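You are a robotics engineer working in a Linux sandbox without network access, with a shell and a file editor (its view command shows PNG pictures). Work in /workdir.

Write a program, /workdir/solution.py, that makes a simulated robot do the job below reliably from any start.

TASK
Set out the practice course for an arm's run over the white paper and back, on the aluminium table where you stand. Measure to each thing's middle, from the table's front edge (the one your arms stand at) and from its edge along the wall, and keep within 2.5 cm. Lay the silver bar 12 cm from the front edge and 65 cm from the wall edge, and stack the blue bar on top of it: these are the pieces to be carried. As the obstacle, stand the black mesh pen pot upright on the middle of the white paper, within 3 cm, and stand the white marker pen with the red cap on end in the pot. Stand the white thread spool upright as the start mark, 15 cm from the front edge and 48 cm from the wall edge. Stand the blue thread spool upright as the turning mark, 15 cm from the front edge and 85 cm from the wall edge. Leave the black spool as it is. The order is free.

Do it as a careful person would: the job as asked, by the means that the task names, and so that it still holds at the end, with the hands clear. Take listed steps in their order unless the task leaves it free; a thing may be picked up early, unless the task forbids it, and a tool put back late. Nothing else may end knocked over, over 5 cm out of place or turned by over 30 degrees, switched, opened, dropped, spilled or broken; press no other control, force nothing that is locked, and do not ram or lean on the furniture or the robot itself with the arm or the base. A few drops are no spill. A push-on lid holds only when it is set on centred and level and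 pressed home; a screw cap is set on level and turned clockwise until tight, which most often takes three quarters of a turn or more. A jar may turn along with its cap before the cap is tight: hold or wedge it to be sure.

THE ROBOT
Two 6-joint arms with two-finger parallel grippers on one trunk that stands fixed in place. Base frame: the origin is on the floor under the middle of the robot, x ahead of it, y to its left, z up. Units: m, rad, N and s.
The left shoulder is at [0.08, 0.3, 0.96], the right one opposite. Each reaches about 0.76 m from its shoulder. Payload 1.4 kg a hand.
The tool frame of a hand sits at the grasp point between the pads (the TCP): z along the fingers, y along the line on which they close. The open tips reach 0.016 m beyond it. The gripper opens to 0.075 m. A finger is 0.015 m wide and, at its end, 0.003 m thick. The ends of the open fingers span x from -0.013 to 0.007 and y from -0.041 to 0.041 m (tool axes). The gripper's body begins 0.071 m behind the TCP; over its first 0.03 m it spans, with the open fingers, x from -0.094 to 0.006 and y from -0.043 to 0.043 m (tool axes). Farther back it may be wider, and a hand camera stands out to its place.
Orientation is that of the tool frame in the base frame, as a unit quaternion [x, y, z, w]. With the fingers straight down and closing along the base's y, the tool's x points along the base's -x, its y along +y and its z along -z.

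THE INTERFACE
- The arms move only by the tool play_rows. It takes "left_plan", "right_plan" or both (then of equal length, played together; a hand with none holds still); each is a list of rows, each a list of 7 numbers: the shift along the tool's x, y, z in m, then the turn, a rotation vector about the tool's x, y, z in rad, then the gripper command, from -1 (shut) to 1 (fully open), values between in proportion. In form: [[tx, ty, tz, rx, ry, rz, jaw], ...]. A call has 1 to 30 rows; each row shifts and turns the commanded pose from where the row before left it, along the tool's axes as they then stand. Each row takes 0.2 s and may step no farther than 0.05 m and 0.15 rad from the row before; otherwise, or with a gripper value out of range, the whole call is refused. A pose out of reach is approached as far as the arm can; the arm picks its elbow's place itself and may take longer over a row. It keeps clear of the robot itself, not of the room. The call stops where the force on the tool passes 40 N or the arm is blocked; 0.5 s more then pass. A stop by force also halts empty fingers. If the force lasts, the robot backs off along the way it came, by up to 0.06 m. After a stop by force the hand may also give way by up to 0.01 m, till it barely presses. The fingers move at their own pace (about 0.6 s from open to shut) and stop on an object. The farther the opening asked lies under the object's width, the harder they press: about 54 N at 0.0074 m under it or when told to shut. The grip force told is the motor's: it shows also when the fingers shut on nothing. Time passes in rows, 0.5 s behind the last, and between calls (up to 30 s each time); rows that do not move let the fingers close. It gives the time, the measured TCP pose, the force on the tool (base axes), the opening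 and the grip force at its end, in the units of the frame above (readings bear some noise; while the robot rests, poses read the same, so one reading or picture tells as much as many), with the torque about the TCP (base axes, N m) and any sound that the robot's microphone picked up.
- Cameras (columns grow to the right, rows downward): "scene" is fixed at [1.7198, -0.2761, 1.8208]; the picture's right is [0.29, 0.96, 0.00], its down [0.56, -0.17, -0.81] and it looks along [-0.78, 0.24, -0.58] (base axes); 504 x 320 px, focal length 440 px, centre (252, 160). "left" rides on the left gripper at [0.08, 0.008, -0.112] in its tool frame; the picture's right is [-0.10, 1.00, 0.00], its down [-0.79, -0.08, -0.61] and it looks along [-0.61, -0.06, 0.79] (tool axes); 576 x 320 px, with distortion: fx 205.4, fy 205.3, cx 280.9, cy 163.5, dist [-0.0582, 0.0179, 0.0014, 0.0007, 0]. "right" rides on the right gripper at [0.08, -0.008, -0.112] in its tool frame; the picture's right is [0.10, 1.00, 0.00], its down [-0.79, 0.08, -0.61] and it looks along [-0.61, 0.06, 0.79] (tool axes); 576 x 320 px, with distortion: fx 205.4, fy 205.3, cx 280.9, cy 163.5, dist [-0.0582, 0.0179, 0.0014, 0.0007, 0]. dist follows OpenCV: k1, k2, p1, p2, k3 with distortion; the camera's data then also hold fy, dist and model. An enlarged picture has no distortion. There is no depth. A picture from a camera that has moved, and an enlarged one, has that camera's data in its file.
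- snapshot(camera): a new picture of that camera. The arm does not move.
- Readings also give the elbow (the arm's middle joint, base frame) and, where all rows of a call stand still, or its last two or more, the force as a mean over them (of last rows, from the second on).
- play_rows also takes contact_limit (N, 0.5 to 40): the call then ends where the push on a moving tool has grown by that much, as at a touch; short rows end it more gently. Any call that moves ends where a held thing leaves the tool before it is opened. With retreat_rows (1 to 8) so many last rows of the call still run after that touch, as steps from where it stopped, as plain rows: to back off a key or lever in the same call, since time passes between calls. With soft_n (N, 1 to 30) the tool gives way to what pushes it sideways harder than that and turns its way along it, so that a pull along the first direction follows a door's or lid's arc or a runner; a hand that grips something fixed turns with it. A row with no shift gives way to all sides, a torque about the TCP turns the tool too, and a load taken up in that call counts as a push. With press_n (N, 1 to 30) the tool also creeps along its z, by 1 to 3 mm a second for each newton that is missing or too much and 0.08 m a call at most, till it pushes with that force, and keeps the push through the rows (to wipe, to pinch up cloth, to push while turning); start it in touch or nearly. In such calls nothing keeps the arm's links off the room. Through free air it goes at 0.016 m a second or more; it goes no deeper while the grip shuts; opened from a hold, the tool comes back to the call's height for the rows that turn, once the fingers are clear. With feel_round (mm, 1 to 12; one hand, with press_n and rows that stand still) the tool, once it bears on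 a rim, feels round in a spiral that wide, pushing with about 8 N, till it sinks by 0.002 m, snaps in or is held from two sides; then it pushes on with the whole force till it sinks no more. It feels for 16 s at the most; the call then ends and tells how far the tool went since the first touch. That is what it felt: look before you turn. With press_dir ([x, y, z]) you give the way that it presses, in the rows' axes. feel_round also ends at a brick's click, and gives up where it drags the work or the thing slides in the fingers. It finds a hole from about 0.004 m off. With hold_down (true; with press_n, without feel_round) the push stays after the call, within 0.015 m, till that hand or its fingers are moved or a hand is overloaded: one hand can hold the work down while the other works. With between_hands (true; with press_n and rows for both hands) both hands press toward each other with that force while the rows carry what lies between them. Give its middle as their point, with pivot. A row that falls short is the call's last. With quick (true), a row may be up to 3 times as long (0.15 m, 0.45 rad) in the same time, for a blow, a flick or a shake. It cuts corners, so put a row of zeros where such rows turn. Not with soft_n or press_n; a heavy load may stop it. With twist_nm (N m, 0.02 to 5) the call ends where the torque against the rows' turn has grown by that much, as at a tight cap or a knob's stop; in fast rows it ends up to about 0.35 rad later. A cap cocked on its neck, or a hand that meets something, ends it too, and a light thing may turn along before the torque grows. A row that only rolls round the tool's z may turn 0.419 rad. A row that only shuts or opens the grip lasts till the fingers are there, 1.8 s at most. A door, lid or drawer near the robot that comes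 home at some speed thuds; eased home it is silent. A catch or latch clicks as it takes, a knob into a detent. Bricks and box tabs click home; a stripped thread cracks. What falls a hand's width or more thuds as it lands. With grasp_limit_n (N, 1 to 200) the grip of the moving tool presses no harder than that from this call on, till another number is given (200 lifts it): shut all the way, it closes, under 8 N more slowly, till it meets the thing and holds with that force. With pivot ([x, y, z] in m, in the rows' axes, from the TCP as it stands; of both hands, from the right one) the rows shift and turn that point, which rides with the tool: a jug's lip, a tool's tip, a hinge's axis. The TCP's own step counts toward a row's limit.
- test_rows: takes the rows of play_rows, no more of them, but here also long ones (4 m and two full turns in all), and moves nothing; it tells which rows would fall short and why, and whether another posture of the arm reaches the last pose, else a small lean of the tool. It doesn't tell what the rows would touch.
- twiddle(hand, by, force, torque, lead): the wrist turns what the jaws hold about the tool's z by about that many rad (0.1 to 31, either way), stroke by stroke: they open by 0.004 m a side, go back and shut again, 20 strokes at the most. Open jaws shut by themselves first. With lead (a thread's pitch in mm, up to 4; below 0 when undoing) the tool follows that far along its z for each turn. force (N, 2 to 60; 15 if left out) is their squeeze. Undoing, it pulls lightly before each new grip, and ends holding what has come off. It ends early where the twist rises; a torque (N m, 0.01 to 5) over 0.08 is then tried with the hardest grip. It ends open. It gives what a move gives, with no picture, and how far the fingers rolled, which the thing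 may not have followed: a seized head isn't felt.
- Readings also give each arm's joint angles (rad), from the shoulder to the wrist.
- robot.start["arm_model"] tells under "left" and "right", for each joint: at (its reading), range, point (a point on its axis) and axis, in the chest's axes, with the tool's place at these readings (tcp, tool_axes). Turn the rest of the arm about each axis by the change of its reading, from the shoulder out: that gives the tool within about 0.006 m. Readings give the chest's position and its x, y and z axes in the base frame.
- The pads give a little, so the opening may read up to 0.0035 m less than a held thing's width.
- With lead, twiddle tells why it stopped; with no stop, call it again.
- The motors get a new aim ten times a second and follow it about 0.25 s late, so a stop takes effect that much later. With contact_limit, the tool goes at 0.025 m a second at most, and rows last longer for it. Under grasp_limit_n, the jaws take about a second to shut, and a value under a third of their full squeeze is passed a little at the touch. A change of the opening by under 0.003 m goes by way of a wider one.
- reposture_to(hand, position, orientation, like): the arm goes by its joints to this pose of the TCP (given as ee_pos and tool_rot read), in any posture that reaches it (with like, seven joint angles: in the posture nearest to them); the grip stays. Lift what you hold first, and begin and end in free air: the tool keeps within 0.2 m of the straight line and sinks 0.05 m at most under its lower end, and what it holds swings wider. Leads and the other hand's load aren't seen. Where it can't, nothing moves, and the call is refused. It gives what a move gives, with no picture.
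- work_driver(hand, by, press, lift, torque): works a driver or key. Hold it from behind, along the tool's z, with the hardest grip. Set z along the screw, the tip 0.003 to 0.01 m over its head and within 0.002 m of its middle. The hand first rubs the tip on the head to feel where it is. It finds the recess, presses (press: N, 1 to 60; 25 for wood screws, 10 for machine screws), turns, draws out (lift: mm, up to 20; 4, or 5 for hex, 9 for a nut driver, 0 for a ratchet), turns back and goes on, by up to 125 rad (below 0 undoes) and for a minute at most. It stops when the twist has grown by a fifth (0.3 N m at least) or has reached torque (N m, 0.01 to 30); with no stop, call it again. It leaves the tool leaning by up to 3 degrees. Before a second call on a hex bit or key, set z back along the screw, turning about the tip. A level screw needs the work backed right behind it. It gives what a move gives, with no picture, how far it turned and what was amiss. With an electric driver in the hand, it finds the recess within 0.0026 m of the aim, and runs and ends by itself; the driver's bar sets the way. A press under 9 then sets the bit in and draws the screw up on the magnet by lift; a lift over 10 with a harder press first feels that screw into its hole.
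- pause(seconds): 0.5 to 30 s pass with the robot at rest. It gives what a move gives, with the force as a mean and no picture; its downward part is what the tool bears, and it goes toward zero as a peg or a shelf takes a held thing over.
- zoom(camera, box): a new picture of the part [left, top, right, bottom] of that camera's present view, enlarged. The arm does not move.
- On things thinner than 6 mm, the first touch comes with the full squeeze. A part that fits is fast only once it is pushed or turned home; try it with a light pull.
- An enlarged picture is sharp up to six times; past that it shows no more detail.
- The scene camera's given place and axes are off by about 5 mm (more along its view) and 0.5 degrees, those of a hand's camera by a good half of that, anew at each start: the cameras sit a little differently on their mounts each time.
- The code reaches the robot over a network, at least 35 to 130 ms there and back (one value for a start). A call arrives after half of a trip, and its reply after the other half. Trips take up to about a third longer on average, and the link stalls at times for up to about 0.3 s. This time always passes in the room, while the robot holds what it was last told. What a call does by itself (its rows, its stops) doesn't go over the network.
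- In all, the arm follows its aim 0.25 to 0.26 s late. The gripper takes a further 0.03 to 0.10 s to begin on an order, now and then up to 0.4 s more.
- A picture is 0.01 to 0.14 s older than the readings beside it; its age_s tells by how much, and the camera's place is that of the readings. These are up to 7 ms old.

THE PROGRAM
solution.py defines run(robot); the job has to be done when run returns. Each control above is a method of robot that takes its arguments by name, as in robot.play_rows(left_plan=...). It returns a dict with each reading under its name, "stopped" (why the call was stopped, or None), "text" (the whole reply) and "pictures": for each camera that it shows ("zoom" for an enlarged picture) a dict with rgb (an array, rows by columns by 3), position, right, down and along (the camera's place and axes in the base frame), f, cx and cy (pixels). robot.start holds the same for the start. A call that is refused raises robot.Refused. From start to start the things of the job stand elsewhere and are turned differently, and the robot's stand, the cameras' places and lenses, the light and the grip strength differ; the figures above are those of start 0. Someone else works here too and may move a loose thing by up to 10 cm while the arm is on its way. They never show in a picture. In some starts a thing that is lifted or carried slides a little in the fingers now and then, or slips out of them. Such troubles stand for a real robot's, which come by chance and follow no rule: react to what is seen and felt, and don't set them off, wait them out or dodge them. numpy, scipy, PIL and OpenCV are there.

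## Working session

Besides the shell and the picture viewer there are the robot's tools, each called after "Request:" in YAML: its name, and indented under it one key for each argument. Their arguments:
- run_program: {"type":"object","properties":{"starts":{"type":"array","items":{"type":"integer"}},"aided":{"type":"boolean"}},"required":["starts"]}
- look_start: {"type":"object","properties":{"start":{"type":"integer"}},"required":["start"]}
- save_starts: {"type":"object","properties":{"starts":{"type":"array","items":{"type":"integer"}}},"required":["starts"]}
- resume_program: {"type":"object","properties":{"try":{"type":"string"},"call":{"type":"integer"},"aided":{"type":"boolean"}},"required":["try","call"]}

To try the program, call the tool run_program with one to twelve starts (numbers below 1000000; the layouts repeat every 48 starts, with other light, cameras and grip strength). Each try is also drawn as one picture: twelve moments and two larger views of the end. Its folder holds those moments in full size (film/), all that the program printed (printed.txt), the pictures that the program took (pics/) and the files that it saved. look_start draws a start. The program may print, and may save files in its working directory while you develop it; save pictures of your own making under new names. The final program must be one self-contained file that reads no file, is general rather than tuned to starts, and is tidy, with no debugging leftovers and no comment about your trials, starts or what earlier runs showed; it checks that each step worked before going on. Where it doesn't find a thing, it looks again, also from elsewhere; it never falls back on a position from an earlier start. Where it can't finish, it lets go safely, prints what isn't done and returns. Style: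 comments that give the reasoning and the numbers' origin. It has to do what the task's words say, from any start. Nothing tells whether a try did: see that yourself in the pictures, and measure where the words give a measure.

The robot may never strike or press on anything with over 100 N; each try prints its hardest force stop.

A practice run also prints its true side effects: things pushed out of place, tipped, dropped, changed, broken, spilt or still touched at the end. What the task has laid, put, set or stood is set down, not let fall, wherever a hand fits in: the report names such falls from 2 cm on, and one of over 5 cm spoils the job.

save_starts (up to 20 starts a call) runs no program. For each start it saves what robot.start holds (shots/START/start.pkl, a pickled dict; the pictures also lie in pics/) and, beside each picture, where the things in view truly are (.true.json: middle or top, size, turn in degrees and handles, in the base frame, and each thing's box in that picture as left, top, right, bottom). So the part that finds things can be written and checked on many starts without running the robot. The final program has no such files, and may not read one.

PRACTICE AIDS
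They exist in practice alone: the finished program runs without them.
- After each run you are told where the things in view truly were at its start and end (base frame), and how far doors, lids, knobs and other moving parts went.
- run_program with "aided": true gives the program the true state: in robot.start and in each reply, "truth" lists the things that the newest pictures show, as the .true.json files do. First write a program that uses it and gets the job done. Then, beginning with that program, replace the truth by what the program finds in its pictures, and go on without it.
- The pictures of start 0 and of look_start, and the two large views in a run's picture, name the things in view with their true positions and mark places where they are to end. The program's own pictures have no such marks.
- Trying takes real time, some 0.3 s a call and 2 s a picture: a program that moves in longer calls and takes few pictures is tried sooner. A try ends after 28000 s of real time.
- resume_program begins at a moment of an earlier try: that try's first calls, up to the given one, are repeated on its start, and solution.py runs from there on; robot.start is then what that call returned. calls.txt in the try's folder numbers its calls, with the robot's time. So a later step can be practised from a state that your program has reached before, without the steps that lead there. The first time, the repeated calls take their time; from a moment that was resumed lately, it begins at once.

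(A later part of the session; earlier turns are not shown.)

```bash
cd /workdir; ls; wc -l src/*.py; cat build.sh; ls runs | tail -30
```

```text
__pycache__
build.sh
dev
mont.py
pics
runs
shots
sol_014.py
sol_023.py
sol_026.py
solution.py
src
src_010
src_012
src_013
src_014
src_023
src_026
start0
tab.py
view
  339 src/p1_model.py
  398 src/p2_vision.py
  148 src/p3_calib.py
  498 src/p4_plan.py
  415 src/p5_act.py
 1798 total
#!/bin/bash
cd /workdir; cat src/p*.py > solution.py; if [ "$1" != final ]; then cat dev/spy.py >> solution.py; fi; python3 -c "import ast;ast.parse(open('solution.py').read())"; wc -l solution.py
024_start159
024_start160
024_start161
024_start163
024_start164
024_start165
025_start192
025_start193
025_start195
025_start197
025_start198
025_start201
025_start202
025_start203
025_start210
025_start214
025_start217
025_start221
026_start196
026_start199
026_start200
026_start204
026_start205
026_start207
026_start208
026_start211
026_start213
026_start215
026_start216
026_start218
```

```bash
cd /workdir; cat src/p5_act.py
```

```text
# ---------------------------------------------------------------------------- acting

def lookout(x, y, yaw, tilt):
    """A pose for the left hand, high over the table; the right hand's is its mirror image."""
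    return np.array([x, y, HIGH, yaw * DEG, tilt * DEG])


MIRROR = np.array([1, -1, 1, -1, 1])
HOME = lookout(0.168, 0.468, 57, 15)    # beside the robot, out of the scene camera's way
CORNER_LOOKOUTS = [lookout(0.30, 0.50, 45, 15), lookout(0.32, 0.44, 55, 20)]
# Near and far and from both sides, so that the error of every joint shows.
LOOKOUTS = [lookout(0.37, 0.26, -12, 15), lookout(0.43, 0.31, -58, 25), lookout(0.52, 0.17, -18, 40),
            lookout(0.39, 0.12, 28, 25), lookout(0.39, 0.06, -33, 24)]
# For a thing that those do not show: along the front edge, towards the side, and far out.
MORE_LOOKOUTS = [lookout(0.29, 0.14, -20, 10), lookout(0.29, 0.36, 15, 10), lookout(0.46, 0.40, 25, 20),
                 lookout(0.55, 0.22, -38, 37)]

TRAVEL, CARRY, CREEP = 0.028, 0.016, 0.005      # mean step of a row
TRIES = 8       # moves for one thing's sake; with things in its way it needs up to four


class Hitch(Exception):
    """A step did not go as planned.  moved names the things whose places are in doubt."""

    def __init__(self, reason, moved=()):
        super().__init__(reason)
        self.moved = set(moved)


class Worker:
    """The robot at the table, with what it knows of both."""

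    def __init__(self, robot):
        self.robot = robot
        self.readings = dict(robot.start)
        self.arms = [Arm(side, robot.start["arm_model"][side]) for side in ("left", "right")]
        self.openings = {arm: OPENING for arm in self.arms}     # as commanded; 0 while gripping
        self.tiles = tiles(View(robot.start["pictures"]["scene"]))
        self.scene_camera = None
        self.table = None
        self.things = {}
        self.planner = None
        self.false_alarms = set()   # things that seemed to have moved, but had not

    def call(self, tool, **arguments):
        reply = getattr(self.robot, tool)(**arguments)
        self.readings.update(reply)
        return reply

    # ------------------------------------------------------------------------ moving

    def pose(self, arm):
        """Where the tool truly is, as (x, y, z, yaw, tilt)."""
        tcp, axes = arm.true(*arm.read(self.readings))
        yaw = np.arctan2(-axes[0, 1], axes[1, 1])
        return np.r_[tcp, yaw, np.arctan2(axes[:, 2] @ heading(yaw), -axes[2, 2])]

    def width(self, arm):
        return self.readings[arm.side + "_grip_width"]

    def play(self, arm, steps, openings):
        """Play rows of tool steps and openings.  Gives why they were stopped, if they were."""
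        rows = np.c_[steps, 2 * np.broadcast_to(openings, len(steps)) / OPENING - 1]
        return self.call("play_rows", **{arm.side + "_plan": rows.tolist()})["stopped"]

    def set_fingers(self, arm, *openings):
        """Take the fingers through the openings, with the hand at rest."""
        self.openings[arm] = openings[-1]
        self.play(arm, np.zeros((len(openings) + 1, 6)), [*openings, openings[-1]])

    def go(self, arm, goal, pace):
        """Go straight to a pose, easing in and out.  Gives why the move was stopped, if it was.

        The rows span the way from the measured pose, so the arm's sag is made up for.
        """
        start = self.pose(arm)
        count = int(max(np.linalg.norm((goal - start)[:3]),
                        np.linalg.norm((goal - start)[3:]) / 3.2) / pace) + 2
        if count > 30:
            return self.go(arm, (start + goal) / 2, pace) or self.go(arm, goal, pace)
        shares = np.linspace(0, 1, count + 1)[1:, None]
        poses = start + shares ** 2 * (3 - 2 * shares) * (goal - start)
        frames = [arm.read(self.readings), *zip(*arm.command(poses[:, :3], tool_axes(poses)))]
        steps = [np.r_[(after - before) @ axes, Rotation.from_matrix(axes.T @ turned).as_rotvec()]
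                 for (before, axes), (after, turned) in zip(frames, frames[1:])]
        return self.play(arm, steps, self.openings[arm])

    def reach(self, arm, goal, pace, within=0.008):
        """Go to a pose and make sure of it: friction lets the arm come to rest short of its aim."""
        for _ in range(4):
            stopped = self.go(arm, goal, pace)
            if stopped:
                raise Hitch(f"the {arm.side} arm was stopped: {stopped}")
            off = np.linalg.norm((self.pose(arm) - goal) * [1, 1, 1, 0.07, 0.04])
            if off < within:
                return
            pace = CREEP    # a quick short step would set the soft arm swinging
        if off > within + 0.008:
            raise Hitch(f"the {arm.side} arm stays {off:.3f} m off its aim")

    def travel(self, arm, goal):
        """Take the empty hand to a pose, clear of everything on the map."""
        way = [goal]
        if self.planner:
            way = route(arm, self.table, self.planner.others(), self.pose(arm), goal,
                        hand_spheres(self.openings[arm]), loaded=False)
        if way is None:
            raise Hitch(f"no clear way for the {arm.side} hand")
        for pose in way:
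            self.reach(arm, pose, TRAVEL)

    def withdraw(self, arm):
        """Take the hand home.  If something bars the way, draw back a little and plan anew."""
        for tries_left in (2, 1, 0):
            try:
                self.travel(arm, HOME * MIRROR ** (arm.sign < 0))
                break
            except Hitch:
                if not tries_left:
                    raise
                self.go(arm, backed(self.pose(arm), BACK / 2), CARRY)
        if self.openings[arm] < OPENING:
            self.set_fingers(arm, OPENING)

    # ------------------------------------------------------------------------ looking

    def scene_view(self):
        view = stitch([self.call("zoom", camera="scene", box=box)["pictures"]["zoom"]
                       for box in self.tiles])
        if self.scene_camera:
            view.place, view.axes = self.scene_camera
        for arm in self.arms:
            for piece in arm_pieces(arm, self.readings):
                view.cover(view.blind, piece, 2)
        return view

    def hand_view(self, arm):
        picture = self.call("snapshot", camera=arm.side)["pictures"][arm.side]
        return HandView(picture, arm, self.readings)

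    def tour(self, arm, lookouts):
        """Hand pictures from high over the table.  One from short of its lookout serves as well."""
        views = []
        for pose in lookouts:
            with suppress(Hitch):
                self.reach(arm, pose * MIRROR ** (arm.sign < 0), TRAVEL, within=0.015)
            views.append(self.hand_view(arm))
        self.withdraw(arm)
        return views

    def on_table(self, places):
        """Which places could hold a loose thing within reach."""
        if self.table is None:
            return (places[:, 0] > 0.28) & (places[:, 0] < 0.84) & (abs(places[:, 1] - 0.07) < 0.6)
        front, wall, _ = self.table.measure(places).T
        return ((front > 0.005) & (front < 0.56) & (wall > 0.01) & (wall < TABLE_WIDTH - 0.01)
                & (room(self.table, [], places[:, None]) > 0.02))

    def take_stock(self, views, expected, anywhere=False):
        """What the views show: first the things that are where expected, then, if so asked, the rest."""
        found = {}
        for area in (None, self.on_table)[:1 + anywhere]:
            for name in SHAPES:
                known = found if area else {**expected, **found}
                others = [thing for thing in known.values() if thing.name != name]
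                thing = name not in found and locate(views, name, others, expected.get(name), area)
                if thing:
                    found[name] = thing
                # The blue bar all but hides the silver one, but could not lie that high without it.
                if thing and on_top(thing):
                    silver = expected.get("silver bar")
                    found["silver bar"] = (silver if silver and bears(silver, thing)
                                           else resting("silver bar", thing.centre, thing.yaw, LYING))
            potted = any(map(in_pot, expected.values()))
            for view in views if "pot" in found and (potted or area) else ():
                if "marker" not in found and (marker := marker_in_pot(view, found["pot"])):
                    found["marker"] = marker
        return found

    def survey(self, in_doubt=False):
        """Renew the map.  The scene camera alone can confirm it, but has too many blind spots to
        tell where a thing has gone: for that the hand cameras look as well."""
        expected, hands = dict(self.things), []
        found = {} if in_doubt else self.take_stock([self.scene_view()], expected)
        for lookouts in (LOOKOUTS, MORE_LOOKOUTS):
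            if not found.keys() >= {"paper", *ORDER}:
                hands += [view for arm in self.arms for view in self.tour(arm, lookouts)]
                found = self.take_stock([self.scene_view(), *hands], expected, anywhere=True)
        self.things.clear()
        # Paper and black spool are not handled, so if they are not seen, they are only hidden.
        self.things.update({name: expected[name] for name in ("paper", "black spool") if name in expected})
        self.things.update(found)

    def get_bearings(self):
        """Calibrate the arms and cameras, map the things and find the table's edges."""
        left, right = self.arms
        # Both hands start close over the table: up by 0.145 m, and back by 0.04 m to stay in reach.
        rise = [[0.01, 0, -0.036, 0, 0, 0, 1]] * 4
        self.call("play_rows", left_plan=rise, right_plan=rise)
        self.withdraw(right)
        hands = self.tour(left, CORNER_LOOKOUTS[:1] + LOOKOUTS) + self.tour(right, LOOKOUTS)
        scene = self.scene_view()
        self.things, sightings = calibrate(scene, hands, self.arms, self.take_stock([scene], {}, True))
        for arm in self.arms:
            if sum(view is not scene and view.arm is arm for view, _, _ in sightings) < 8:
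                raise Hitch(f"the {arm.side} hand's camera sees too little to calibrate the arm")
        self.scene_camera = scene.place, scene.axes
        self.table = (find_table(hands[0], scene, self.things)
                      or find_table(self.tour(left, CORNER_LOOKOUTS[1:])[0], scene, self.things))
        if self.table is None:
            raise Hitch("the table's corner is not to be seen")
        self.things = self.take_stock([scene, *hands], self.things, anywhere=True)
        if len(self.things) < len(SHAPES):
            self.survey(in_doubt=True)
        if "paper" not in self.things:
            raise Hitch("the white paper is not to be seen")

    def glance(self, held=None):
        """The names of the things that the scene camera shows where mapped, and of those it misses there.

        The paper is in nobody's way, and it slides a little whenever something is lifted off it.
        """
        view, there, gone = self.scene_view(), set(), set()
        things = {**self.things, held.name: held} if held else self.things
        for name, thing in things.items():
            under = name == "silver bar" and any(map(on_top, self.things.values()))
            if thing is held or under or name == "paper" or thing.lean not in thing.shape.rests:
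                continue
            others = [other for other in things.values() if other is not thing]
            fit = refine([view], thing, others)
            if fit.visible > 0.6 and (fit.support < 0.5 or fit.thing.away(thing) > 0.012):
                gone.add(name)
            elif fit.trust > 0.8 and fit.thing.away(thing) < 0.004:
                there.add(name)
        return there, gone

    def expect_none(self, strays):
        if strays - self.false_alarms:
            raise Hitch("no longer where it was: " + ", ".join(sorted(strays)), strays)

    # ------------------------------------------------------------------------ handling

    def aim(self, move):
        """From just before the thing, see that all is as mapped.  Gives the corrected grasp."""
        thing = move.thing
        seen = locate([self.hand_view(move.arm)], thing.name, self.planner.others(thing.name), thing,
                      lambda places: apart(places, thing.centre) < 0.02)
        there, gone = self.glance()
        twist = wrap(seen.yaw - thing.yaw, thing.shape.period) * thing.lying if seen else 0.0
        if not seen or seen.lean != thing.lean or seen.away(thing) > 0.016 or abs(twist) > 10 * DEG:
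            gone |= {thing.name} - there    # against the table's glare the hand camera may miss it
            seen, twist = thing, 0.0
        self.expect_none(gone)
        # The camera looks along the table, so it judges sideways better than the map, but not ahead.
        sideways = heading(move.grasp[3] + np.pi / 2)
        shift = seen.centre - thing.centre + (turn(2, twist) - np.eye(3)) @ (move.grasp[:3] - thing.centre)
        return move.grasp + np.r_[(shift @ sideways) * sideways, twist, 0]

    def holds(self, move):
        """Whether the fingers stand as far apart as the thing is thick."""
        thick = 0.004 if move.thing.name == "pot" else 2 * move.thing.shape.radius
        return max(thick - 0.008, 0.0006) < self.width(move.arm) < thick + 0.012

    def sees_cap(self, move):
        """Whether the held marker's cap is within about 25 mm of where the grip should have it."""
        view, pose, marker = self.hand_view(move.arm), self.pose(move.arm), move.thing
        ridge = marker.centre + np.outer(np.linspace(0.028, 0.062, 12), marker.axes[:, 2]) + 0.008 * UP
        ridge = pose[:3] + (ridge - move.grasp[:3]) @ tool_axes(move.grasp) @ tool_axes(pose).T
        return np.mean(sample(view.cue("red"), view.pixels(ridge)) > 0.6 * FULL_CONTRAST["red"]) >= 0.5

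    def take_hold(self, move, grasp):
        arm = move.arm
        self.reach(arm, backed(grasp, 0.4 * BACK), CARRY, within=0.004)
        self.reach(arm, grasp, CREEP, within=0.0025)
        self.set_fingers(arm, 0.0)
        if not self.holds(move):
            raise Hitch(f"the fingers closed to {self.width(arm):.3f} m on the {move.thing.name}")
        # The marker is as thick all along.  Held too low, it would have far to fall in the pot.
        if in_pot(move.target) and not self.sees_cap(move):
            self.expect_none({"marker"})

    def check_hold(self, move):
        if not self.holds(move):
            raise Hitch(f"the {move.thing.name} slipped out")

    def carry(self, move, way, passed):
        """Lift the load to the first pose of the way and take it on to the last, noting those passed.

        Friction holds an arm that reaches out up to 25 mm too high.  This is only made up for at
        the end, or the load would hang as much too low when the arm next draws in.
        """
        arm = move.arm
        self.reach(arm, way[0], CARRY, within=0.006)
        for last, pose in zip(way, way[1:]):
            self.check_hold(move)
            passed.append(last)
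            self.reach(arm, arm.swung(pose, max(self.pose(arm)[2] - last[2], 0)), CARRY, within=np.inf)
        passed.append(way[-1])
        self.reach(arm, way[-1], CREEP, within=0.003)
        self.check_hold(move)

    def check_place(self, held):
        """Make sure that nothing has moved from near enough to have got under the held thing."""
        _, gone = self.glance(held)
        self.expect_none({name for name in gone if self.things[name].away(held) < 0.22})

    def lower(self, arm, above, place):
        """Lower the load from above till it stands.  Gives how far over its place it did so.

        The force reading is too coarse for so light a touch, but the arm is soft: the load stands
        when the arm no longer follows a step down.  At the outset the joints' friction can swallow
        up to three steps, so these do not count.  Pressing on would walk the paper along, so a halt is only
        confirmed by further steps where a mistake would let the load fall 2 cm or more.
        The way not followed is then taken back, or the hand would sink by as much when it opens.
        """
        start = height = self.pose(arm)[2]
        upward = (above - place) / (above - place)[2]
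        step, owed, halted, halts = 0.01, 0.0, False, 0
        for count in range(28):
            before = height
            # Once it may be standing, the load is no longer steered sideways.
            goal = (self.pose(arm) if halted else place + (before - place[2]) * upward) - step * upward
            stopped = self.go(arm, goal, CREEP)
            height = self.pose(arm)[2]
            halted = before - height < 0.3 * step
            under_way = count >= (2 if start - height > 0.006 else 3)
            halts = halts + 1 if halted and under_way else 0
            owed = 0.0 if stopped else owed * halted + height - goal[2]     # a stop resets the aim
            if halts > np.digitize(height - place[2], (0.02, 0.04)) or height < place[2] - 0.012:
                break
        self.go(arm, self.pose(arm) + max(owed - step / 2, 0) * upward, CREEP)
        return height - place[2]

    def deliver(self, move, grasp):
        """Carry the held thing to its place and stand it there, or else back where it was."""
        arm, name, passed = move.arm, move.thing.name, []
        try:
            self.carry(move, [arm.swung(grasp, LIFT), *move.way], passed)
            self.check_place(replace(move.target, centre=move.target.centre + (move.above - move.place)[:3]))
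            # A thing that has slid in the fingers stands early, but not by as much as 45 mm.
            if not -0.012 < self.lower(arm, move.above, move.place) < 0.045:
                raise Hitch(f"the {name} did not come to stand where it should")
            if in_pot(move.target):     # beside the pot it would feel the same
                self.check_place(move.target)
            self.things[name] = move.outcome
        except Hitch:
            if self.holds(move):
                self.put_back(move, passed[::-1], grasp)
            raise

    def put_back(self, move, way, grasp):
        """Go back by the way, or as far as may be, and stand the thing on the table there."""
        arm = move.arm
        with suppress(Hitch):
            self.carry(move, [arm.swung(self.pose(arm), LIFT / 2), *way], [])
        if self.holds(move):
            place = arm.swung(self.pose(arm), grasp[2] - self.pose(arm)[2])
            self.lower(arm, arm.swung(place, LIFT), place)

    def let_go(self, arm, opening):
        """Open, rise and only then draw back: friction delays the rising, and a finger might hook.

        A thing that stands a little aslant drops flat when it is let go, and on the paper it may
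        bounce.  So the fingers first give way in their smallest steps and keep it caged.
        """
        steps = self.width(arm) + 0.0035 * np.array([1, 1, 1, 1, 2, 2, 3, 3, 4, 4])
        if self.openings[arm] == 0:
            self.set_fingers(arm, *steps.clip(None, opening))
        self.set_fingers(arm, opening)
        pose = self.pose(arm)
        with suppress(Hitch):
            self.reach(arm, arm.swung(pose, LIFT), 2 * CREEP, within=0.005)
            self.reach(arm, backed(pose), CARRY)

    def carry_out(self, move):
        arm, opening = move.arm, opening_for(move.thing)
        self.openings[arm] = opening
        self.travel(arm, backed(move.grasp))
        grasp = self.aim(move)
        try:
            self.take_hold(move, grasp)
            self.deliver(move, grasp)
        finally:
            self.let_go(arm, opening)

    def work(self):
        self.get_bearings()
        self.planner = Planner(self.arms, self.table, self.things)
        tries = Counter()
        while move := self.planner.next_move([name for name in ORDER if tries[name] < TRIES]):
            tries[self.planner.made_way_for or move.thing.name] += 1
            before, doubted = dict(self.things), set()
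            try:
                self.carry_out(move)
                self.false_alarms.clear()
            except Hitch as hitch:
                print("Looking again:", hitch)
                doubted = hitch.moved
                self.planner.failed.append(move)
            self.withdraw(move.arm)
            self.survey(in_doubt=bool(doubted))
            self.false_alarms |= {name for name in doubted & set(self.things)
                                  if self.things[name].away(before[name]) < 0.008}


def run(robot):
    worker = Worker(robot)
    try:
        worker.work()
    except (Hitch, robot.Refused) as error:
        print("Stopped:", error)
    undone = [name for name in ORDER if not (worker.planner and worker.planner.done(name))]
    print("Not in place: " + ", ".join(undone) if undone else "The course is set out.")
```

```bash
cd /workdir; cat src/p4_plan.py
```

```text
# ---------------------------------------------------------------------------- planning

# Far things come first: when the hand reaches out, its camera hangs low behind it.
ORDER = ["silver bar", "blue bar", "white spool", "pot", "blue spool", "marker"]
BASES = {"blue bar": "silver bar", "marker": "pot"}     # what goes on or into what

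MARGIN = 0.01       # least room round hand and load: the calibration is good to about 4 mm
LIFT = 0.028        # loads travel this low, so that one that slips out has not far to fall
BACK = 0.075        # the hand comes and goes from this far off, its fingertips clear of the thing
HIGH = 1.03         # here the fingertips are 3 cm above the tallest thing, the marker in the pot
POT_FLOOR = 0.003
SWING = np.array([1, 1, 1, 0.15, 0.15])     # a turn of 1 rad moves the hand's far parts by 0.15 m


def opening_for(thing):
    """Wide enough to forgive an error; on the pot's rim narrow, as the wall curves away."""
    return {"pot": 0.034, "marker": 0.05}.get(thing.name, OPENING)


def hand_spheres(opening):
    """The hand as spheres (x, y, z, radius) in tool axes; the fingers' edges are points."""
    edges = [np.linspace(finger[2 * first + face], finger[2 * last + face], count)
             for finger in fingers(opening) for face in (0, 1)
             for first, last, count in ((0, 3, 10), (1, 2, 7), (2, 4, 4), (0, 5, 6))]
    return np.vstack([
        np.pad(np.vstack(edges), ((0, 0), (0, 1))),
        grid((-0.074, -0.044, -0.012), (-0.03, 0, 0.03), [-0.08], [0.02]),     # palm
        grid([-0.044], [0], (-0.12, -0.16, -0.2), [0.04]),                     # motor and wrist
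        grid((0.0, 0.02, 0.04, 0.06), [0], [-0.12], [0.01]),                   # camera's stalk
        grid([0.088], (-0.008, 0.008), [-0.121], [0.014])])                    # camera


def spheres_at(poses, spheres):
    """Centres of tool-borne spheres at poses; their last-but-one axis runs over the spheres."""
    return poses[..., None, :3] + spheres[:, :3] @ np.swapaxes(tool_axes(poses), -1, -2)


def surface(thing):
    """Points all over a thing, for finding what it would touch."""
    shape = thing.shape
    radius = shape.radius * (1.3 if "bar" in thing.name else 1)     # out to a bar's edges
    rings = [(radius, z) for z in np.linspace(-0.5, 0.5, 8) * shape.length]
    return lathe(*rings, count=12) @ thing.axes.T + thing.centre


def room(table, things, points, radii=0.0):
    """The least distance of each set of spheres from the things, the wall, desk and feeder."""
    measures = table.measure(points)
    gaps = np.minimum(measures[..., 1], TABLE_WIDTH + 0.02 - measures[..., 1])
    for near, far, least, most, height in FEEDER:
        beyond = np.maximum([near, least, 0] - measures, measures - [far, most, height])
        gaps = np.minimum(gaps, np.linalg.norm(beyond.clip(0), axis=-1))
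    for thing in things:
        gaps = np.minimum(gaps, thing.distance(points))
    return (gaps - radii).min(-1)


def raised(poses, height):
    return poses + np.multiply.outer(height, [0, 0, 1, 0, 0])


def backed(poses, distance=BACK):
    """Drawn back, halfway between straight up and along the fingers."""
    lean = poses[..., 4:] / 2
    way = np.cos(lean) * UP - np.sin(lean) * heading(poses[..., 3])
    return poses + distance * np.concatenate([way, np.zeros_like(way[..., :2])], -1)


def over(arm, poses, target):
    """From where a load is lowered to poses.  The marker has to clear the pot's rim even if it slides."""
    return raised(poses, LIFT + SHAPES["pot"].length + 0.015) if in_pot(target) else arm.swung(poses, LIFT)


def between(first, last):
    """Poses along the straight way, about 12 mm apart."""
    return np.linspace(first, last, int(np.linalg.norm((last - first) * SWING) / 0.012) + 2)


def route(arm, table, things, first, last, spheres, loaded):
    """The cheapest clear way from one pose to another, as poses after the first, or None.

    Ways lead over stations strewn round the two poses.  The cheapest chain of them is checked
    stretch by stretch, and blocked stretches are struck out, till a whole chain is clear.
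    A loaded hand stays over the table, and rather goes round a thing than over it.  An empty
    one keeps high, where it is clear of the things even if they are not where the map has them.
    """
    def gaps(poses):
        points = spheres_at(poses, spheres)
        floor = (points[..., 2] - spheres[:, 3]).min(-1) - TABLE_Z
        clear = np.minimum(room(table, things, points, spheres[:, 3]), floor + 0.005)
        if loaded:
            clear = np.minimum(clear, table.measure(poses[:, :3])[:, 0] - 0.04)
        return clear

    ends = np.array([first, last])
    gaps_at_ends, slack_at_ends = gaps(ends), arm.slack(ends)

    def from_ends(poses):
        return np.linalg.norm((poses[..., None, :] - ends) * SWING, axis=-1)

    def spare(poses):
        """A moving hand trails its aim, so it gets more room than it has at rest at the ends."""
        away = from_ends(poses)
        gap = np.min(gaps_at_ends - 0.003 + 0.15 * away, 1).clip(None, 2.2 * MARGIN)
        slack = np.min(slack_at_ends - 0.02 + away, 1).clip(None, 0.02)
        return np.minimum(gaps(poses) - gap, 0.15 * (arm.slack(poses) - slack))

    dice = np.random.default_rng(0)
    shares = dice.uniform(-0.2, 1.2, (600, 1)).clip(0, 1)
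    aside = dice.normal(size=(600, 5)) * [0.05, 0.05, 0, 0.2, 0] * dice.choice([0.2, 1, 2], (600, 1))
    strewn = first + shares * (last - first) + aside
    strewn = raised(strewn, dice.choice([0, 0.025, 0.05, 0.075, 0.1, 0.13], 600))
    strewn[:, 4] = first[4] + (last[4] - first[4]) * dice.uniform(-0.3, 1.3, 600).clip(0, 1)
    stations = np.vstack([ends, strewn[spare(strewn) >= 0][:200]])
    heights = stations[:, 2:3]
    tolls = 15 * (heights - ends[:, 2].min()) if loaded else 25 * (HIGH - heights).clip(0)
    stretches = (stations - stations[:, None]) * SWING
    lengths = np.linalg.norm(stretches, axis=-1) + 1e-9
    costs = 0.03 + lengths * (1 + tolls + tolls.T)
    checked = set()
    for _ in range(300):
        before = dijkstra(costs, indices=0, return_predecessors=True)[1]
        if before[1] < 0:
            break
        chain = [1]
        while chain[0] != 0:
            chain.insert(0, before[chain[0]])
        for stretch in (pair for pair in zip(chain, chain[1:]) if pair not in checked):
            poses = between(*stations[list(stretch)])
            left = spare(poses)
            if left.min() < 0:
                # Stretches that pass close by the tightest spot are struck out along with it.
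                worst = poses[left.argmin()]
                to_worst = ((worst - stations) * SWING)[:, None]
                share = ((to_worst * stretches).sum(-1) / lengths ** 2).clip(0, 1)
                passing = np.linalg.norm(to_worst - share[..., None] * stretches, axis=-1)
                costs[passing < min(0.008 - left.min() / 2, from_ends(worst).min() / 3)] = 0
                costs[stretch] = 0      # to dijkstra, no link
                break
            checked.add(stretch)
        else:
            return stations[chain[1:]]
    return None


@dataclass
class Move:
    """One pick and place.  grasp and place are tool poses; way leads from above one to the other."""
    arm: Arm
    thing: Thing
    target: Thing
    grasp: np.ndarray
    place: np.ndarray
    load: np.ndarray        # the held thing, as spheres in tool axes
    way: np.ndarray = None

    @property
    def lifted(self):
        return self.arm.swung(self.grasp, LIFT)

    @property
    def above(self):
        return over(self.arm, self.place, self.target)

    @property
    def outcome(self):
        """The target; of a bar's two ends, that one ahead which the move leaves ahead."""
        if not self.target.lying:
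            return self.target
        carried = self.thing.yaw + self.place[3] - self.grasp[3]
        return replace(self.target, yaw=carried + wrap(self.target.yaw - carried, np.pi))

    def sweep(self):
        """The room that hand and load take up at the two ends, as centres and radii."""
        hand = hand_spheres(opening_for(self.thing))
        poses = np.array([backed(pose, share * BACK) for pose in (self.grasp, self.place)
                          for share in (0, 0.5, 1)])
        carried = np.array([self.grasp, self.lifted, self.above, self.place])
        points = [spheres_at(poses, hand).reshape(-1, 3), spheres_at(carried, self.load).reshape(-1, 3)]
        return np.vstack(points), np.r_[np.tile(hand[:, 3], len(poses)), np.zeros(len(points[1]))]

    def gap(self, thing):
        points, radii = self.sweep()
        return (thing.distance(points) - radii).min()


class Grasps:
    """All the ways in which one arm can take hold of a thing, one to a row.

    Each has its tool pose, a cost, the thing's middle in tool axes, and ahead: 1 if a lying
    thing's top points the way the tool leans, -1 if the other way, 0 if the thing stands.
    """

    def __init__(self, arm, thing, askew):
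        shape, pot = thing.shape, thing.name == "pot"
        # The pot is wider than the hand opens, so its wall is pinched at one side of the rim.
        sides = (-0.039, 0.039) if pot else (0.0,)
        if pot:
            alongs, best = (0.039, 0.043, 0.047, 0.051), 0.039
        elif "spool" in thing.name:     # above the middle, so that it hangs true
            alongs, best = (0.002, 0.012, 0.022), 0.012
        else:
            alongs, best = np.linspace(-1, 1, 9) * (shape.length / 2 - 0.014), 0.0
            if "bar" in thing.name:     # its flat faces give a hold even at the very end
                alongs = np.r_[alongs, np.array([-1, 1]) * (shape.length / 2 - 0.006)]
        if thing.lying:
            # A slim thing that lies crosswise is gripped askew and swings round as the fingers shut.
            skews = np.arange(-45, 46, 15) * DEG if askew and shape.radius < 0.02 else (0.0,)
            ahead, skew, tilt, along, side, tips = grid(
                (1, -1), skews, np.r_[-35:50:5, 50:61:2.5] * DEG, alongs, sides,
                (0.004, 0.01, 0.014) if "bar" in thing.name else (0.002,)).T
            yaw = wrap(thing.yaw + skew + np.pi * (ahead < 0))
            # The fingertips reach as low as they may: tips is their height over the table.
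            lowest = (FINGER @ np.swapaxes(turn(1, -tilt) @ FINGERS_DOWN, 1, 2))[..., 2].min(1)
            rise = (tips - lowest - shape.radius).clip(0)
            middle = -np.c_[ahead * along, side, rise]
            tcp = thing.centre + np.outer(along, heading(thing.yaw)) + np.outer(rise, UP)
            cost = 2 * abs(skew) + 5000 * tips ** 2
        else:
            aside, tilt, along, side = grid(np.arange(-90, 91, 10) * DEG,
                                            np.r_[0:65:5, 65:81:2.5] * DEG, alongs, sides).T
            yaw, ahead = arm.bearing(thing.centre) + aside, np.zeros_like(tilt)
            middle = -np.c_[ahead, side, along]
            tcp = thing.centre + np.outer(along, UP)
            cost = 0.5 * tilt ** 2
        poses = np.c_[tcp + side[:, None] * heading(yaw + np.pi / 2), yaw, tilt]
        cost = cost + strain(arm, poses, arm.swung(poses, LIFT)) + 25 * abs(along - best)
        keep = np.isfinite(cost)
        self.poses, self.cost, self.ahead = poses[keep], cost[keep], ahead[keep]
        self.middle = (middle[:, None] @ turn(1, -tilt) @ FINGERS_DOWN)[keep, 0]
        self.crowding = np.full(keep.sum(), np.nan)     # worked out when first needed

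    def places(self, arm, target):
        """Tool poses that bring the thing to target, with the grasp and the cost of each."""
        index, shape = np.arange(len(self.poses)), target.shape
        if target.lying:
            index, flip = grid(index, (0, 1) if "bar" in target.name else (0,)).T
            yaw = wrap(target.yaw + np.pi * ((self.ahead[index] < 0) + flip))
            tilt, lean, middle = self.poses[index, 4], 0.0, target.centre
        else:
            # A lying thing is stood up by tilting the tool.  It may be set down leaning a little,
            # which adds reach: spool and pot right themselves, and the marker comes to lean anyway.
            # The pot always is: let go quite flat on the paper, it is apt to jump.
            leans = {"marker": (0, 10, 20), "pot": (-4, -8, -12)}.get(
                target.name, (0, -8, 8) if self.ahead.any() else (0,))
            index, aside, lean = grid(index, np.arange(-90, 91, 15) * DEG, np.array(leans) * DEG).T
            index = index.astype(int)
            yaw = arm.bearing(target.centre) + aside
            tilt = self.poses[index, 4] + self.ahead[index] * np.pi / 2 - lean
            out = 0.0 if target.name == "marker" else shape.length / 2 * np.sin(lean)
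            rise = shape.radius * abs(np.sin(lean)) - shape.length / 2 * (1 - np.cos(lean))
            middle = target.centre + np.reshape(out, (-1, 1)) * heading(yaw) + np.outer(rise, UP)
        poses = np.c_[np.zeros((len(index), 3)), yaw, tilt]
        poses[:, :3] = middle - (tool_axes(poses) @ self.middle[index, :, None])[..., 0]
        cost = self.cost[index] + 3 * abs(lean) + strain(arm, poses, over(arm, poses, target))
        if in_pot(target):
            cost[self.ahead[index] < 0] = np.inf        # it is to stand cap up
        keep = np.flatnonzero(np.isfinite(cost))
        return index[keep], poses[keep], cost[keep]


def strain(arm, poses, aboves):
    """The cost of poses for the arm: infinite if it cannot get there, above there and back."""
    slack = np.min([arm.slack(each) for each in (poses, aboves, backed(poses))], 0)
    aside = poses[:, 3] - arm.bearing(poses)
    return np.where(slack > 0.03, 4 * (0.3 - slack).clip(0) + 0.3 * aside ** 2, np.inf)


def crowding(table, others, thing, poses):
    """The cost of poses for the open hand round a thing: infinite if it would touch anything."""
    hand = hand_spheres(opening_for(thing))
    points = spheres_at(np.array([backed(poses, share * BACK) for share in (0, 0.25, 0.6, 1)]), hand)
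    gap = room(table, others, points, hand[:, 3])
    # The fingers are meant to come close to the thing and the table; the rest of the hand is not.
    # As the hand is aimed at these two, it may at a price come 3 mm closer still.
    own = np.minimum(thing.distance(points) + 0.006 * (hand[:, 3] == 0),
                     points[..., 2] - TABLE_Z + np.where(hand[:, 3] == 0, 0.0085, 0.003))
    gap, own = gap.min(0), (own - hand[:, 3]).min((0, 2))
    return np.where(np.minimum(gap, own + 0.003) >= MARGIN,
                    60 * (0.03 - gap).clip(0) + 600 * (MARGIN - own).clip(0), np.inf)


class Planner:
    """Chooses the next move from a map of the table."""

    def __init__(self, arms, table, things):
        self.arms, self.table, self.things = arms, table, things
        self.first_paper = things["paper"]
        self.made_way_for = None    # this thing goes first, before the other is put back
        self.failed = []            # moves that went wrong; their grasps are not the first choice again

    def others(self, *left_out):
        return [thing for name, thing in self.things.items() if name not in ("paper", *left_out)]

    def paper_middles(self):
        """The paper creeps a little under the work.  Its middle now, and up to 25 mm back along that way."""
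        middle = self.things["paper"].centre
        crept = middle - self.first_paper.centre
        return np.array([middle, middle - unit(crept) * min(np.linalg.norm(crept), 0.025)])

    def goal(self, name):
        """Where a thing is to end, once all else is in place."""
        if name in ("pot", "marker"):
            pot = resting("pot", self.paper_middles().mean(0), 0.0, STANDING)
            if name == "pot":
                return pot
            marker = resting(name, (self.things["pot"] if self.done("pot") else pot).centre, 0.0, STANDING)
            return replace(marker, centre=marker.centre + POT_FLOOR * UP)
        if name == "blue bar":
            below = self.things["silver bar"] if self.done("silver bar") else self.goal("silver bar")
            return Thing(name, below.centre + 2 * below.shape.radius * UP, below.yaw, LYING)
        return resting(name, self.table.point(*MARKS[name]), self.table.yaw, SHAPES[name].rests[0])

    def goals(self, name):
        """The goal, then some that are as good and may be easier to reach."""
        goal = self.goal(name)
        if name == "silver bar":
            return [goal.shifted(0, 0, angle * DEG) for angle in (0, -20, 20, -45, 45)]
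        if name in ("pot", "marker"):
            return [goal] + [goal.shifted(*-0.01 * heading(arm.bearing(goal.centre))[:2])
                             for arm in self.arms]
        return [goal]

    def done(self, name):
        """Whether a thing is in place.  The bounds leave 8 to 10 mm of the task's for the map's error."""
        if name not in self.things:
            return False
        thing, goal = self.things[name], self.goal(name)
        if name == "marker":
            return self.done("pot") and not thing.lying
        if name == "blue bar":      # on top, with its middle well inside the lower bar's face
            off = abs((thing.centre - goal.centre) @ goal.axes)
            return self.done("silver bar") and (off < [0.005, 0.008, 0.015]).all()
        if name == "pot":
            return not thing.lying and apart(thing.centre, self.paper_middles()).max() < 0.022
        return thing.lean == goal.lean and thing.away(goal) < 0.015

    def ready(self, name):
        """Whether the thing is known and what it goes on or into is in place."""
        return name in self.things and (name not in BASES or self.done(BASES[name]))

    def moves(self, thing, targets, others, askew=False):
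        """Moves whose two ends are clear, for one target after another, the cheapest first."""
        choices = {arm: Grasps(arm, thing, askew) for arm in self.arms}
        for move in self.failed:
            grasps = choices[move.arm]
            grasps.cost += np.linalg.norm((grasps.poses - move.grasp) * SWING, axis=1) < 0.012
        for target in targets:
            if all(np.isinf(grasps.crowding).all() for grasps in choices.values()):
                return
            found = []
            for arm, grasps in choices.items():
                index, poses, cost = grasps.places(arm, target)
                new = np.unique(index[np.isnan(grasps.crowding[index])])
                if len(new):
                    grasps.crowding[new] = crowding(self.table, others, thing, grasps.poses[new])
                cost = cost + grasps.crowding[index]
                order = np.argsort(cost)[:np.isfinite(cost).sum()]
                for batch in np.split(order, [150, 600]):
                    total = cost[batch] + crowding(self.table, others, target, poses[batch])
                    if np.isfinite(total).any():
                        found += [(total[i], self.move(arm, thing, target, grasps, index[batch[i]],
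                                                       poses[batch[i]]))
                                  for i in np.argsort(total)[:min(3, np.isfinite(total).sum())]]
                        break
            for _, move in sorted(found, key=lambda pair: pair[0]):
                lowered = spheres_at(between(move.above, move.place), move.load)
                if room(self.table, self.beside(move, others), lowered).min() > 0.6 * MARGIN:
                    yield move

    @staticmethod
    def move(arm, thing, target, grasps, index, place):
        grasp = grasps.poses[index]
        held = replace(thing, centre=grasp[:3] + tool_axes(grasp) @ grasps.middle[index], yaw=grasp[3])
        load = np.pad((surface(held) - grasp[:3]) @ tool_axes(grasp), ((0, 0), (0, 1)))
        return Move(arm, thing, target, grasp, place, load)

    @staticmethod
    def beside(move, others):
        """The things that the load must not touch: not the bar under it, nor a marker in it."""
        def partner(other):
            if other.name == "marker":
                return not other.lying
            return move.thing.name == "blue bar" and other.name == "silver bar" and any(
                end.centre[2] > other.centre[2] + 0.02 for end in (move.thing, move.target))
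        return [other for other in others if not partner(other)]

    def routed(self, moves, others):
        """The first of the moves for which there is also a way from one end to the other."""
        for move in islice(moves, 6):
            spheres = np.vstack([hand_spheres(2 * move.thing.shape.radius * (move.thing.name != "pot")),
                                 move.load])
            passed = [other for other in others if not in_pot(other)]
            move.way = route(move.arm, self.table, passed, move.lifted, move.above, spheres, loaded=True)
            if move.way is not None:
                return move
        return None

    def finish(self, thing, others, wanted=None):
        """A move of the thing to its goal, unless it would stand in the way of the wanted move."""
        if not self.ready(thing.name):
            return None
        goals = [goal for goal in self.goals(thing.name) if not wanted or wanted.gap(goal) > 2 * MARGIN]
        return self.routed(self.moves(thing, goals, others), others)

    def then(self, name):
        """What will stand on the table when the thing's turn comes, later things aside."""
        earlier = [self.things[other] if self.done(other) else self.goal(other)
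                   for other in ORDER[:ORDER.index(name)]]
        return earlier + self.others(*ORDER)

    def can_wait(self, thing):
        """Whether the thing, left where it is, can be taken to its goal when its turn comes."""
        then = self.then(thing.name)
        return (room(self.table, then, surface(thing)) > 0.03
                and any(self.moves(thing, self.goals(thing.name), then)))

    def spots(self, thing, taken):
        """Other free places for a thing: first the roomy and handy ones that are little out of its way."""
        goal = self.goal(thing.name)
        yaws = np.arange(-180, 180, 22.5) * DEG if thing.lying else [0.0]
        front, wall, yaw = grid(np.arange(0.06, 0.34, 0.03), np.arange(0.15, 1.1, 0.03), yaws).T
        places = self.table.point(front, wall)
        points = surface(resting(thing.name, (0, 0), 0.0, thing.lean)) @ turn(2, -yaw)
        points += places[:, None] * [1, 1, 0]
        gap = room(self.table, taken, points)
        free = ((gap > 0.04) & (self.table.measure(points)[..., 0].min(1) > 0.035)
                & (apart(places, self.things["paper"].centre) > 0.17)
                & ((apart(places, thing.centre) > 0.025) | thing.lying & (abs(wrap(yaw - thing.yaw)) > 0.4)))
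        # A lying thing is handiest 0.4 m out and pointing away.  A standing one should be in
        # easy reach both of the arm that brings it and of the one that takes it on.
        if thing.lying:
            awkward = np.min([abs(arm.out_to(places) - 0.4) + 0.04 * abs(wrap(yaw - arm.bearing(places)))
                              for arm in self.arms], 0)
        else:
            nearest = [min(self.arms, key=lambda arm: arm.out_to(end.centre)) for end in (thing, goal)]
            awkward = np.max([arm.out_to(places) - 0.52 for arm in nearest], 0).clip(0)
        cost = (awkward + 0.25 * (apart(places, thing.centre) + apart(places, goal.centre))
                + 5 * (0.08 - gap).clip(0))
        return [resting(thing.name, places[i], yaw[i], thing.lean) for i in np.argsort(cost) if free[i]]

    def park(self, thing, others, wanted=None):
        """A move to a place where the thing can wait, out of the way of the wanted move."""
        spots = (spot for spot in self.spots(thing, others + self.then(thing.name))[:1000]
                 if not wanted or wanted.gap(spot) > 3 * MARGIN)
        last = None
        for move in islice(self.moves(thing, spots, others, askew=True), 200):
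            if move.target is not last:
                last, suits = move.target, self.can_wait(move.target)
            if suits and self.routed([move], others):
                return move
        return None

    def advance(self, name):
        """A move that gets the thing on: to its goal, to a better place, or another out of its way.

        What is in the way shows by planning without it.  Things in their place are moved last.
        """
        thing, others = self.things[name], self.others(name)
        for other in others:
            if on_top(other) and bears(thing, other):
                return self.park(other, self.others(other.name))
        loose = [other for other in others
                 if other.name in ORDER and other.name != BASES.get(name) and not in_pot(other)]
        astray = [other for other in loose if not self.done(other.name)]
        placed = [other for other in loose if other not in astray]
        plans = (self.finish,) if self.can_wait(thing) else (self.finish, self.park)
        for choices in ([[]] + [[other] for other in astray] + [astray],
                        [[other] for other in placed] + [loose]):
            for plan in plans:
                for ignored in choices:
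                    wanted = plan(thing, [other for other in others if other not in ignored])
                    if wanted and not ignored:
                        return wanted
                    for other in ignored:
                        if wanted and wanted.gap(other) < 2 * MARGIN:
                            rest = self.others(other.name)
                            aside = self.finish(other, rest, wanted) or self.park(other, rest, wanted)
                            if aside:
                                return aside
        return None

    def next_move(self, names):
        """The next move for the first of the named things that can be got on, or None."""
        # The marker goes last and lies low, so it must not get walled in by the others.
        marker = self.things.get("marker") if "marker" in names and not self.made_way_for else None
        if marker and marker.lying and not self.done("pot") and not self.can_wait(marker):
            if move := self.park(marker, self.others("marker")):
                return move
        for name in sorted(names, key=lambda name: name != self.made_way_for):
            if self.ready(name) and not self.done(name):
                move = self.advance(name)
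                if move:
                    self.made_way_for = name if move.thing.name != name else None
                    return move
        return None
```

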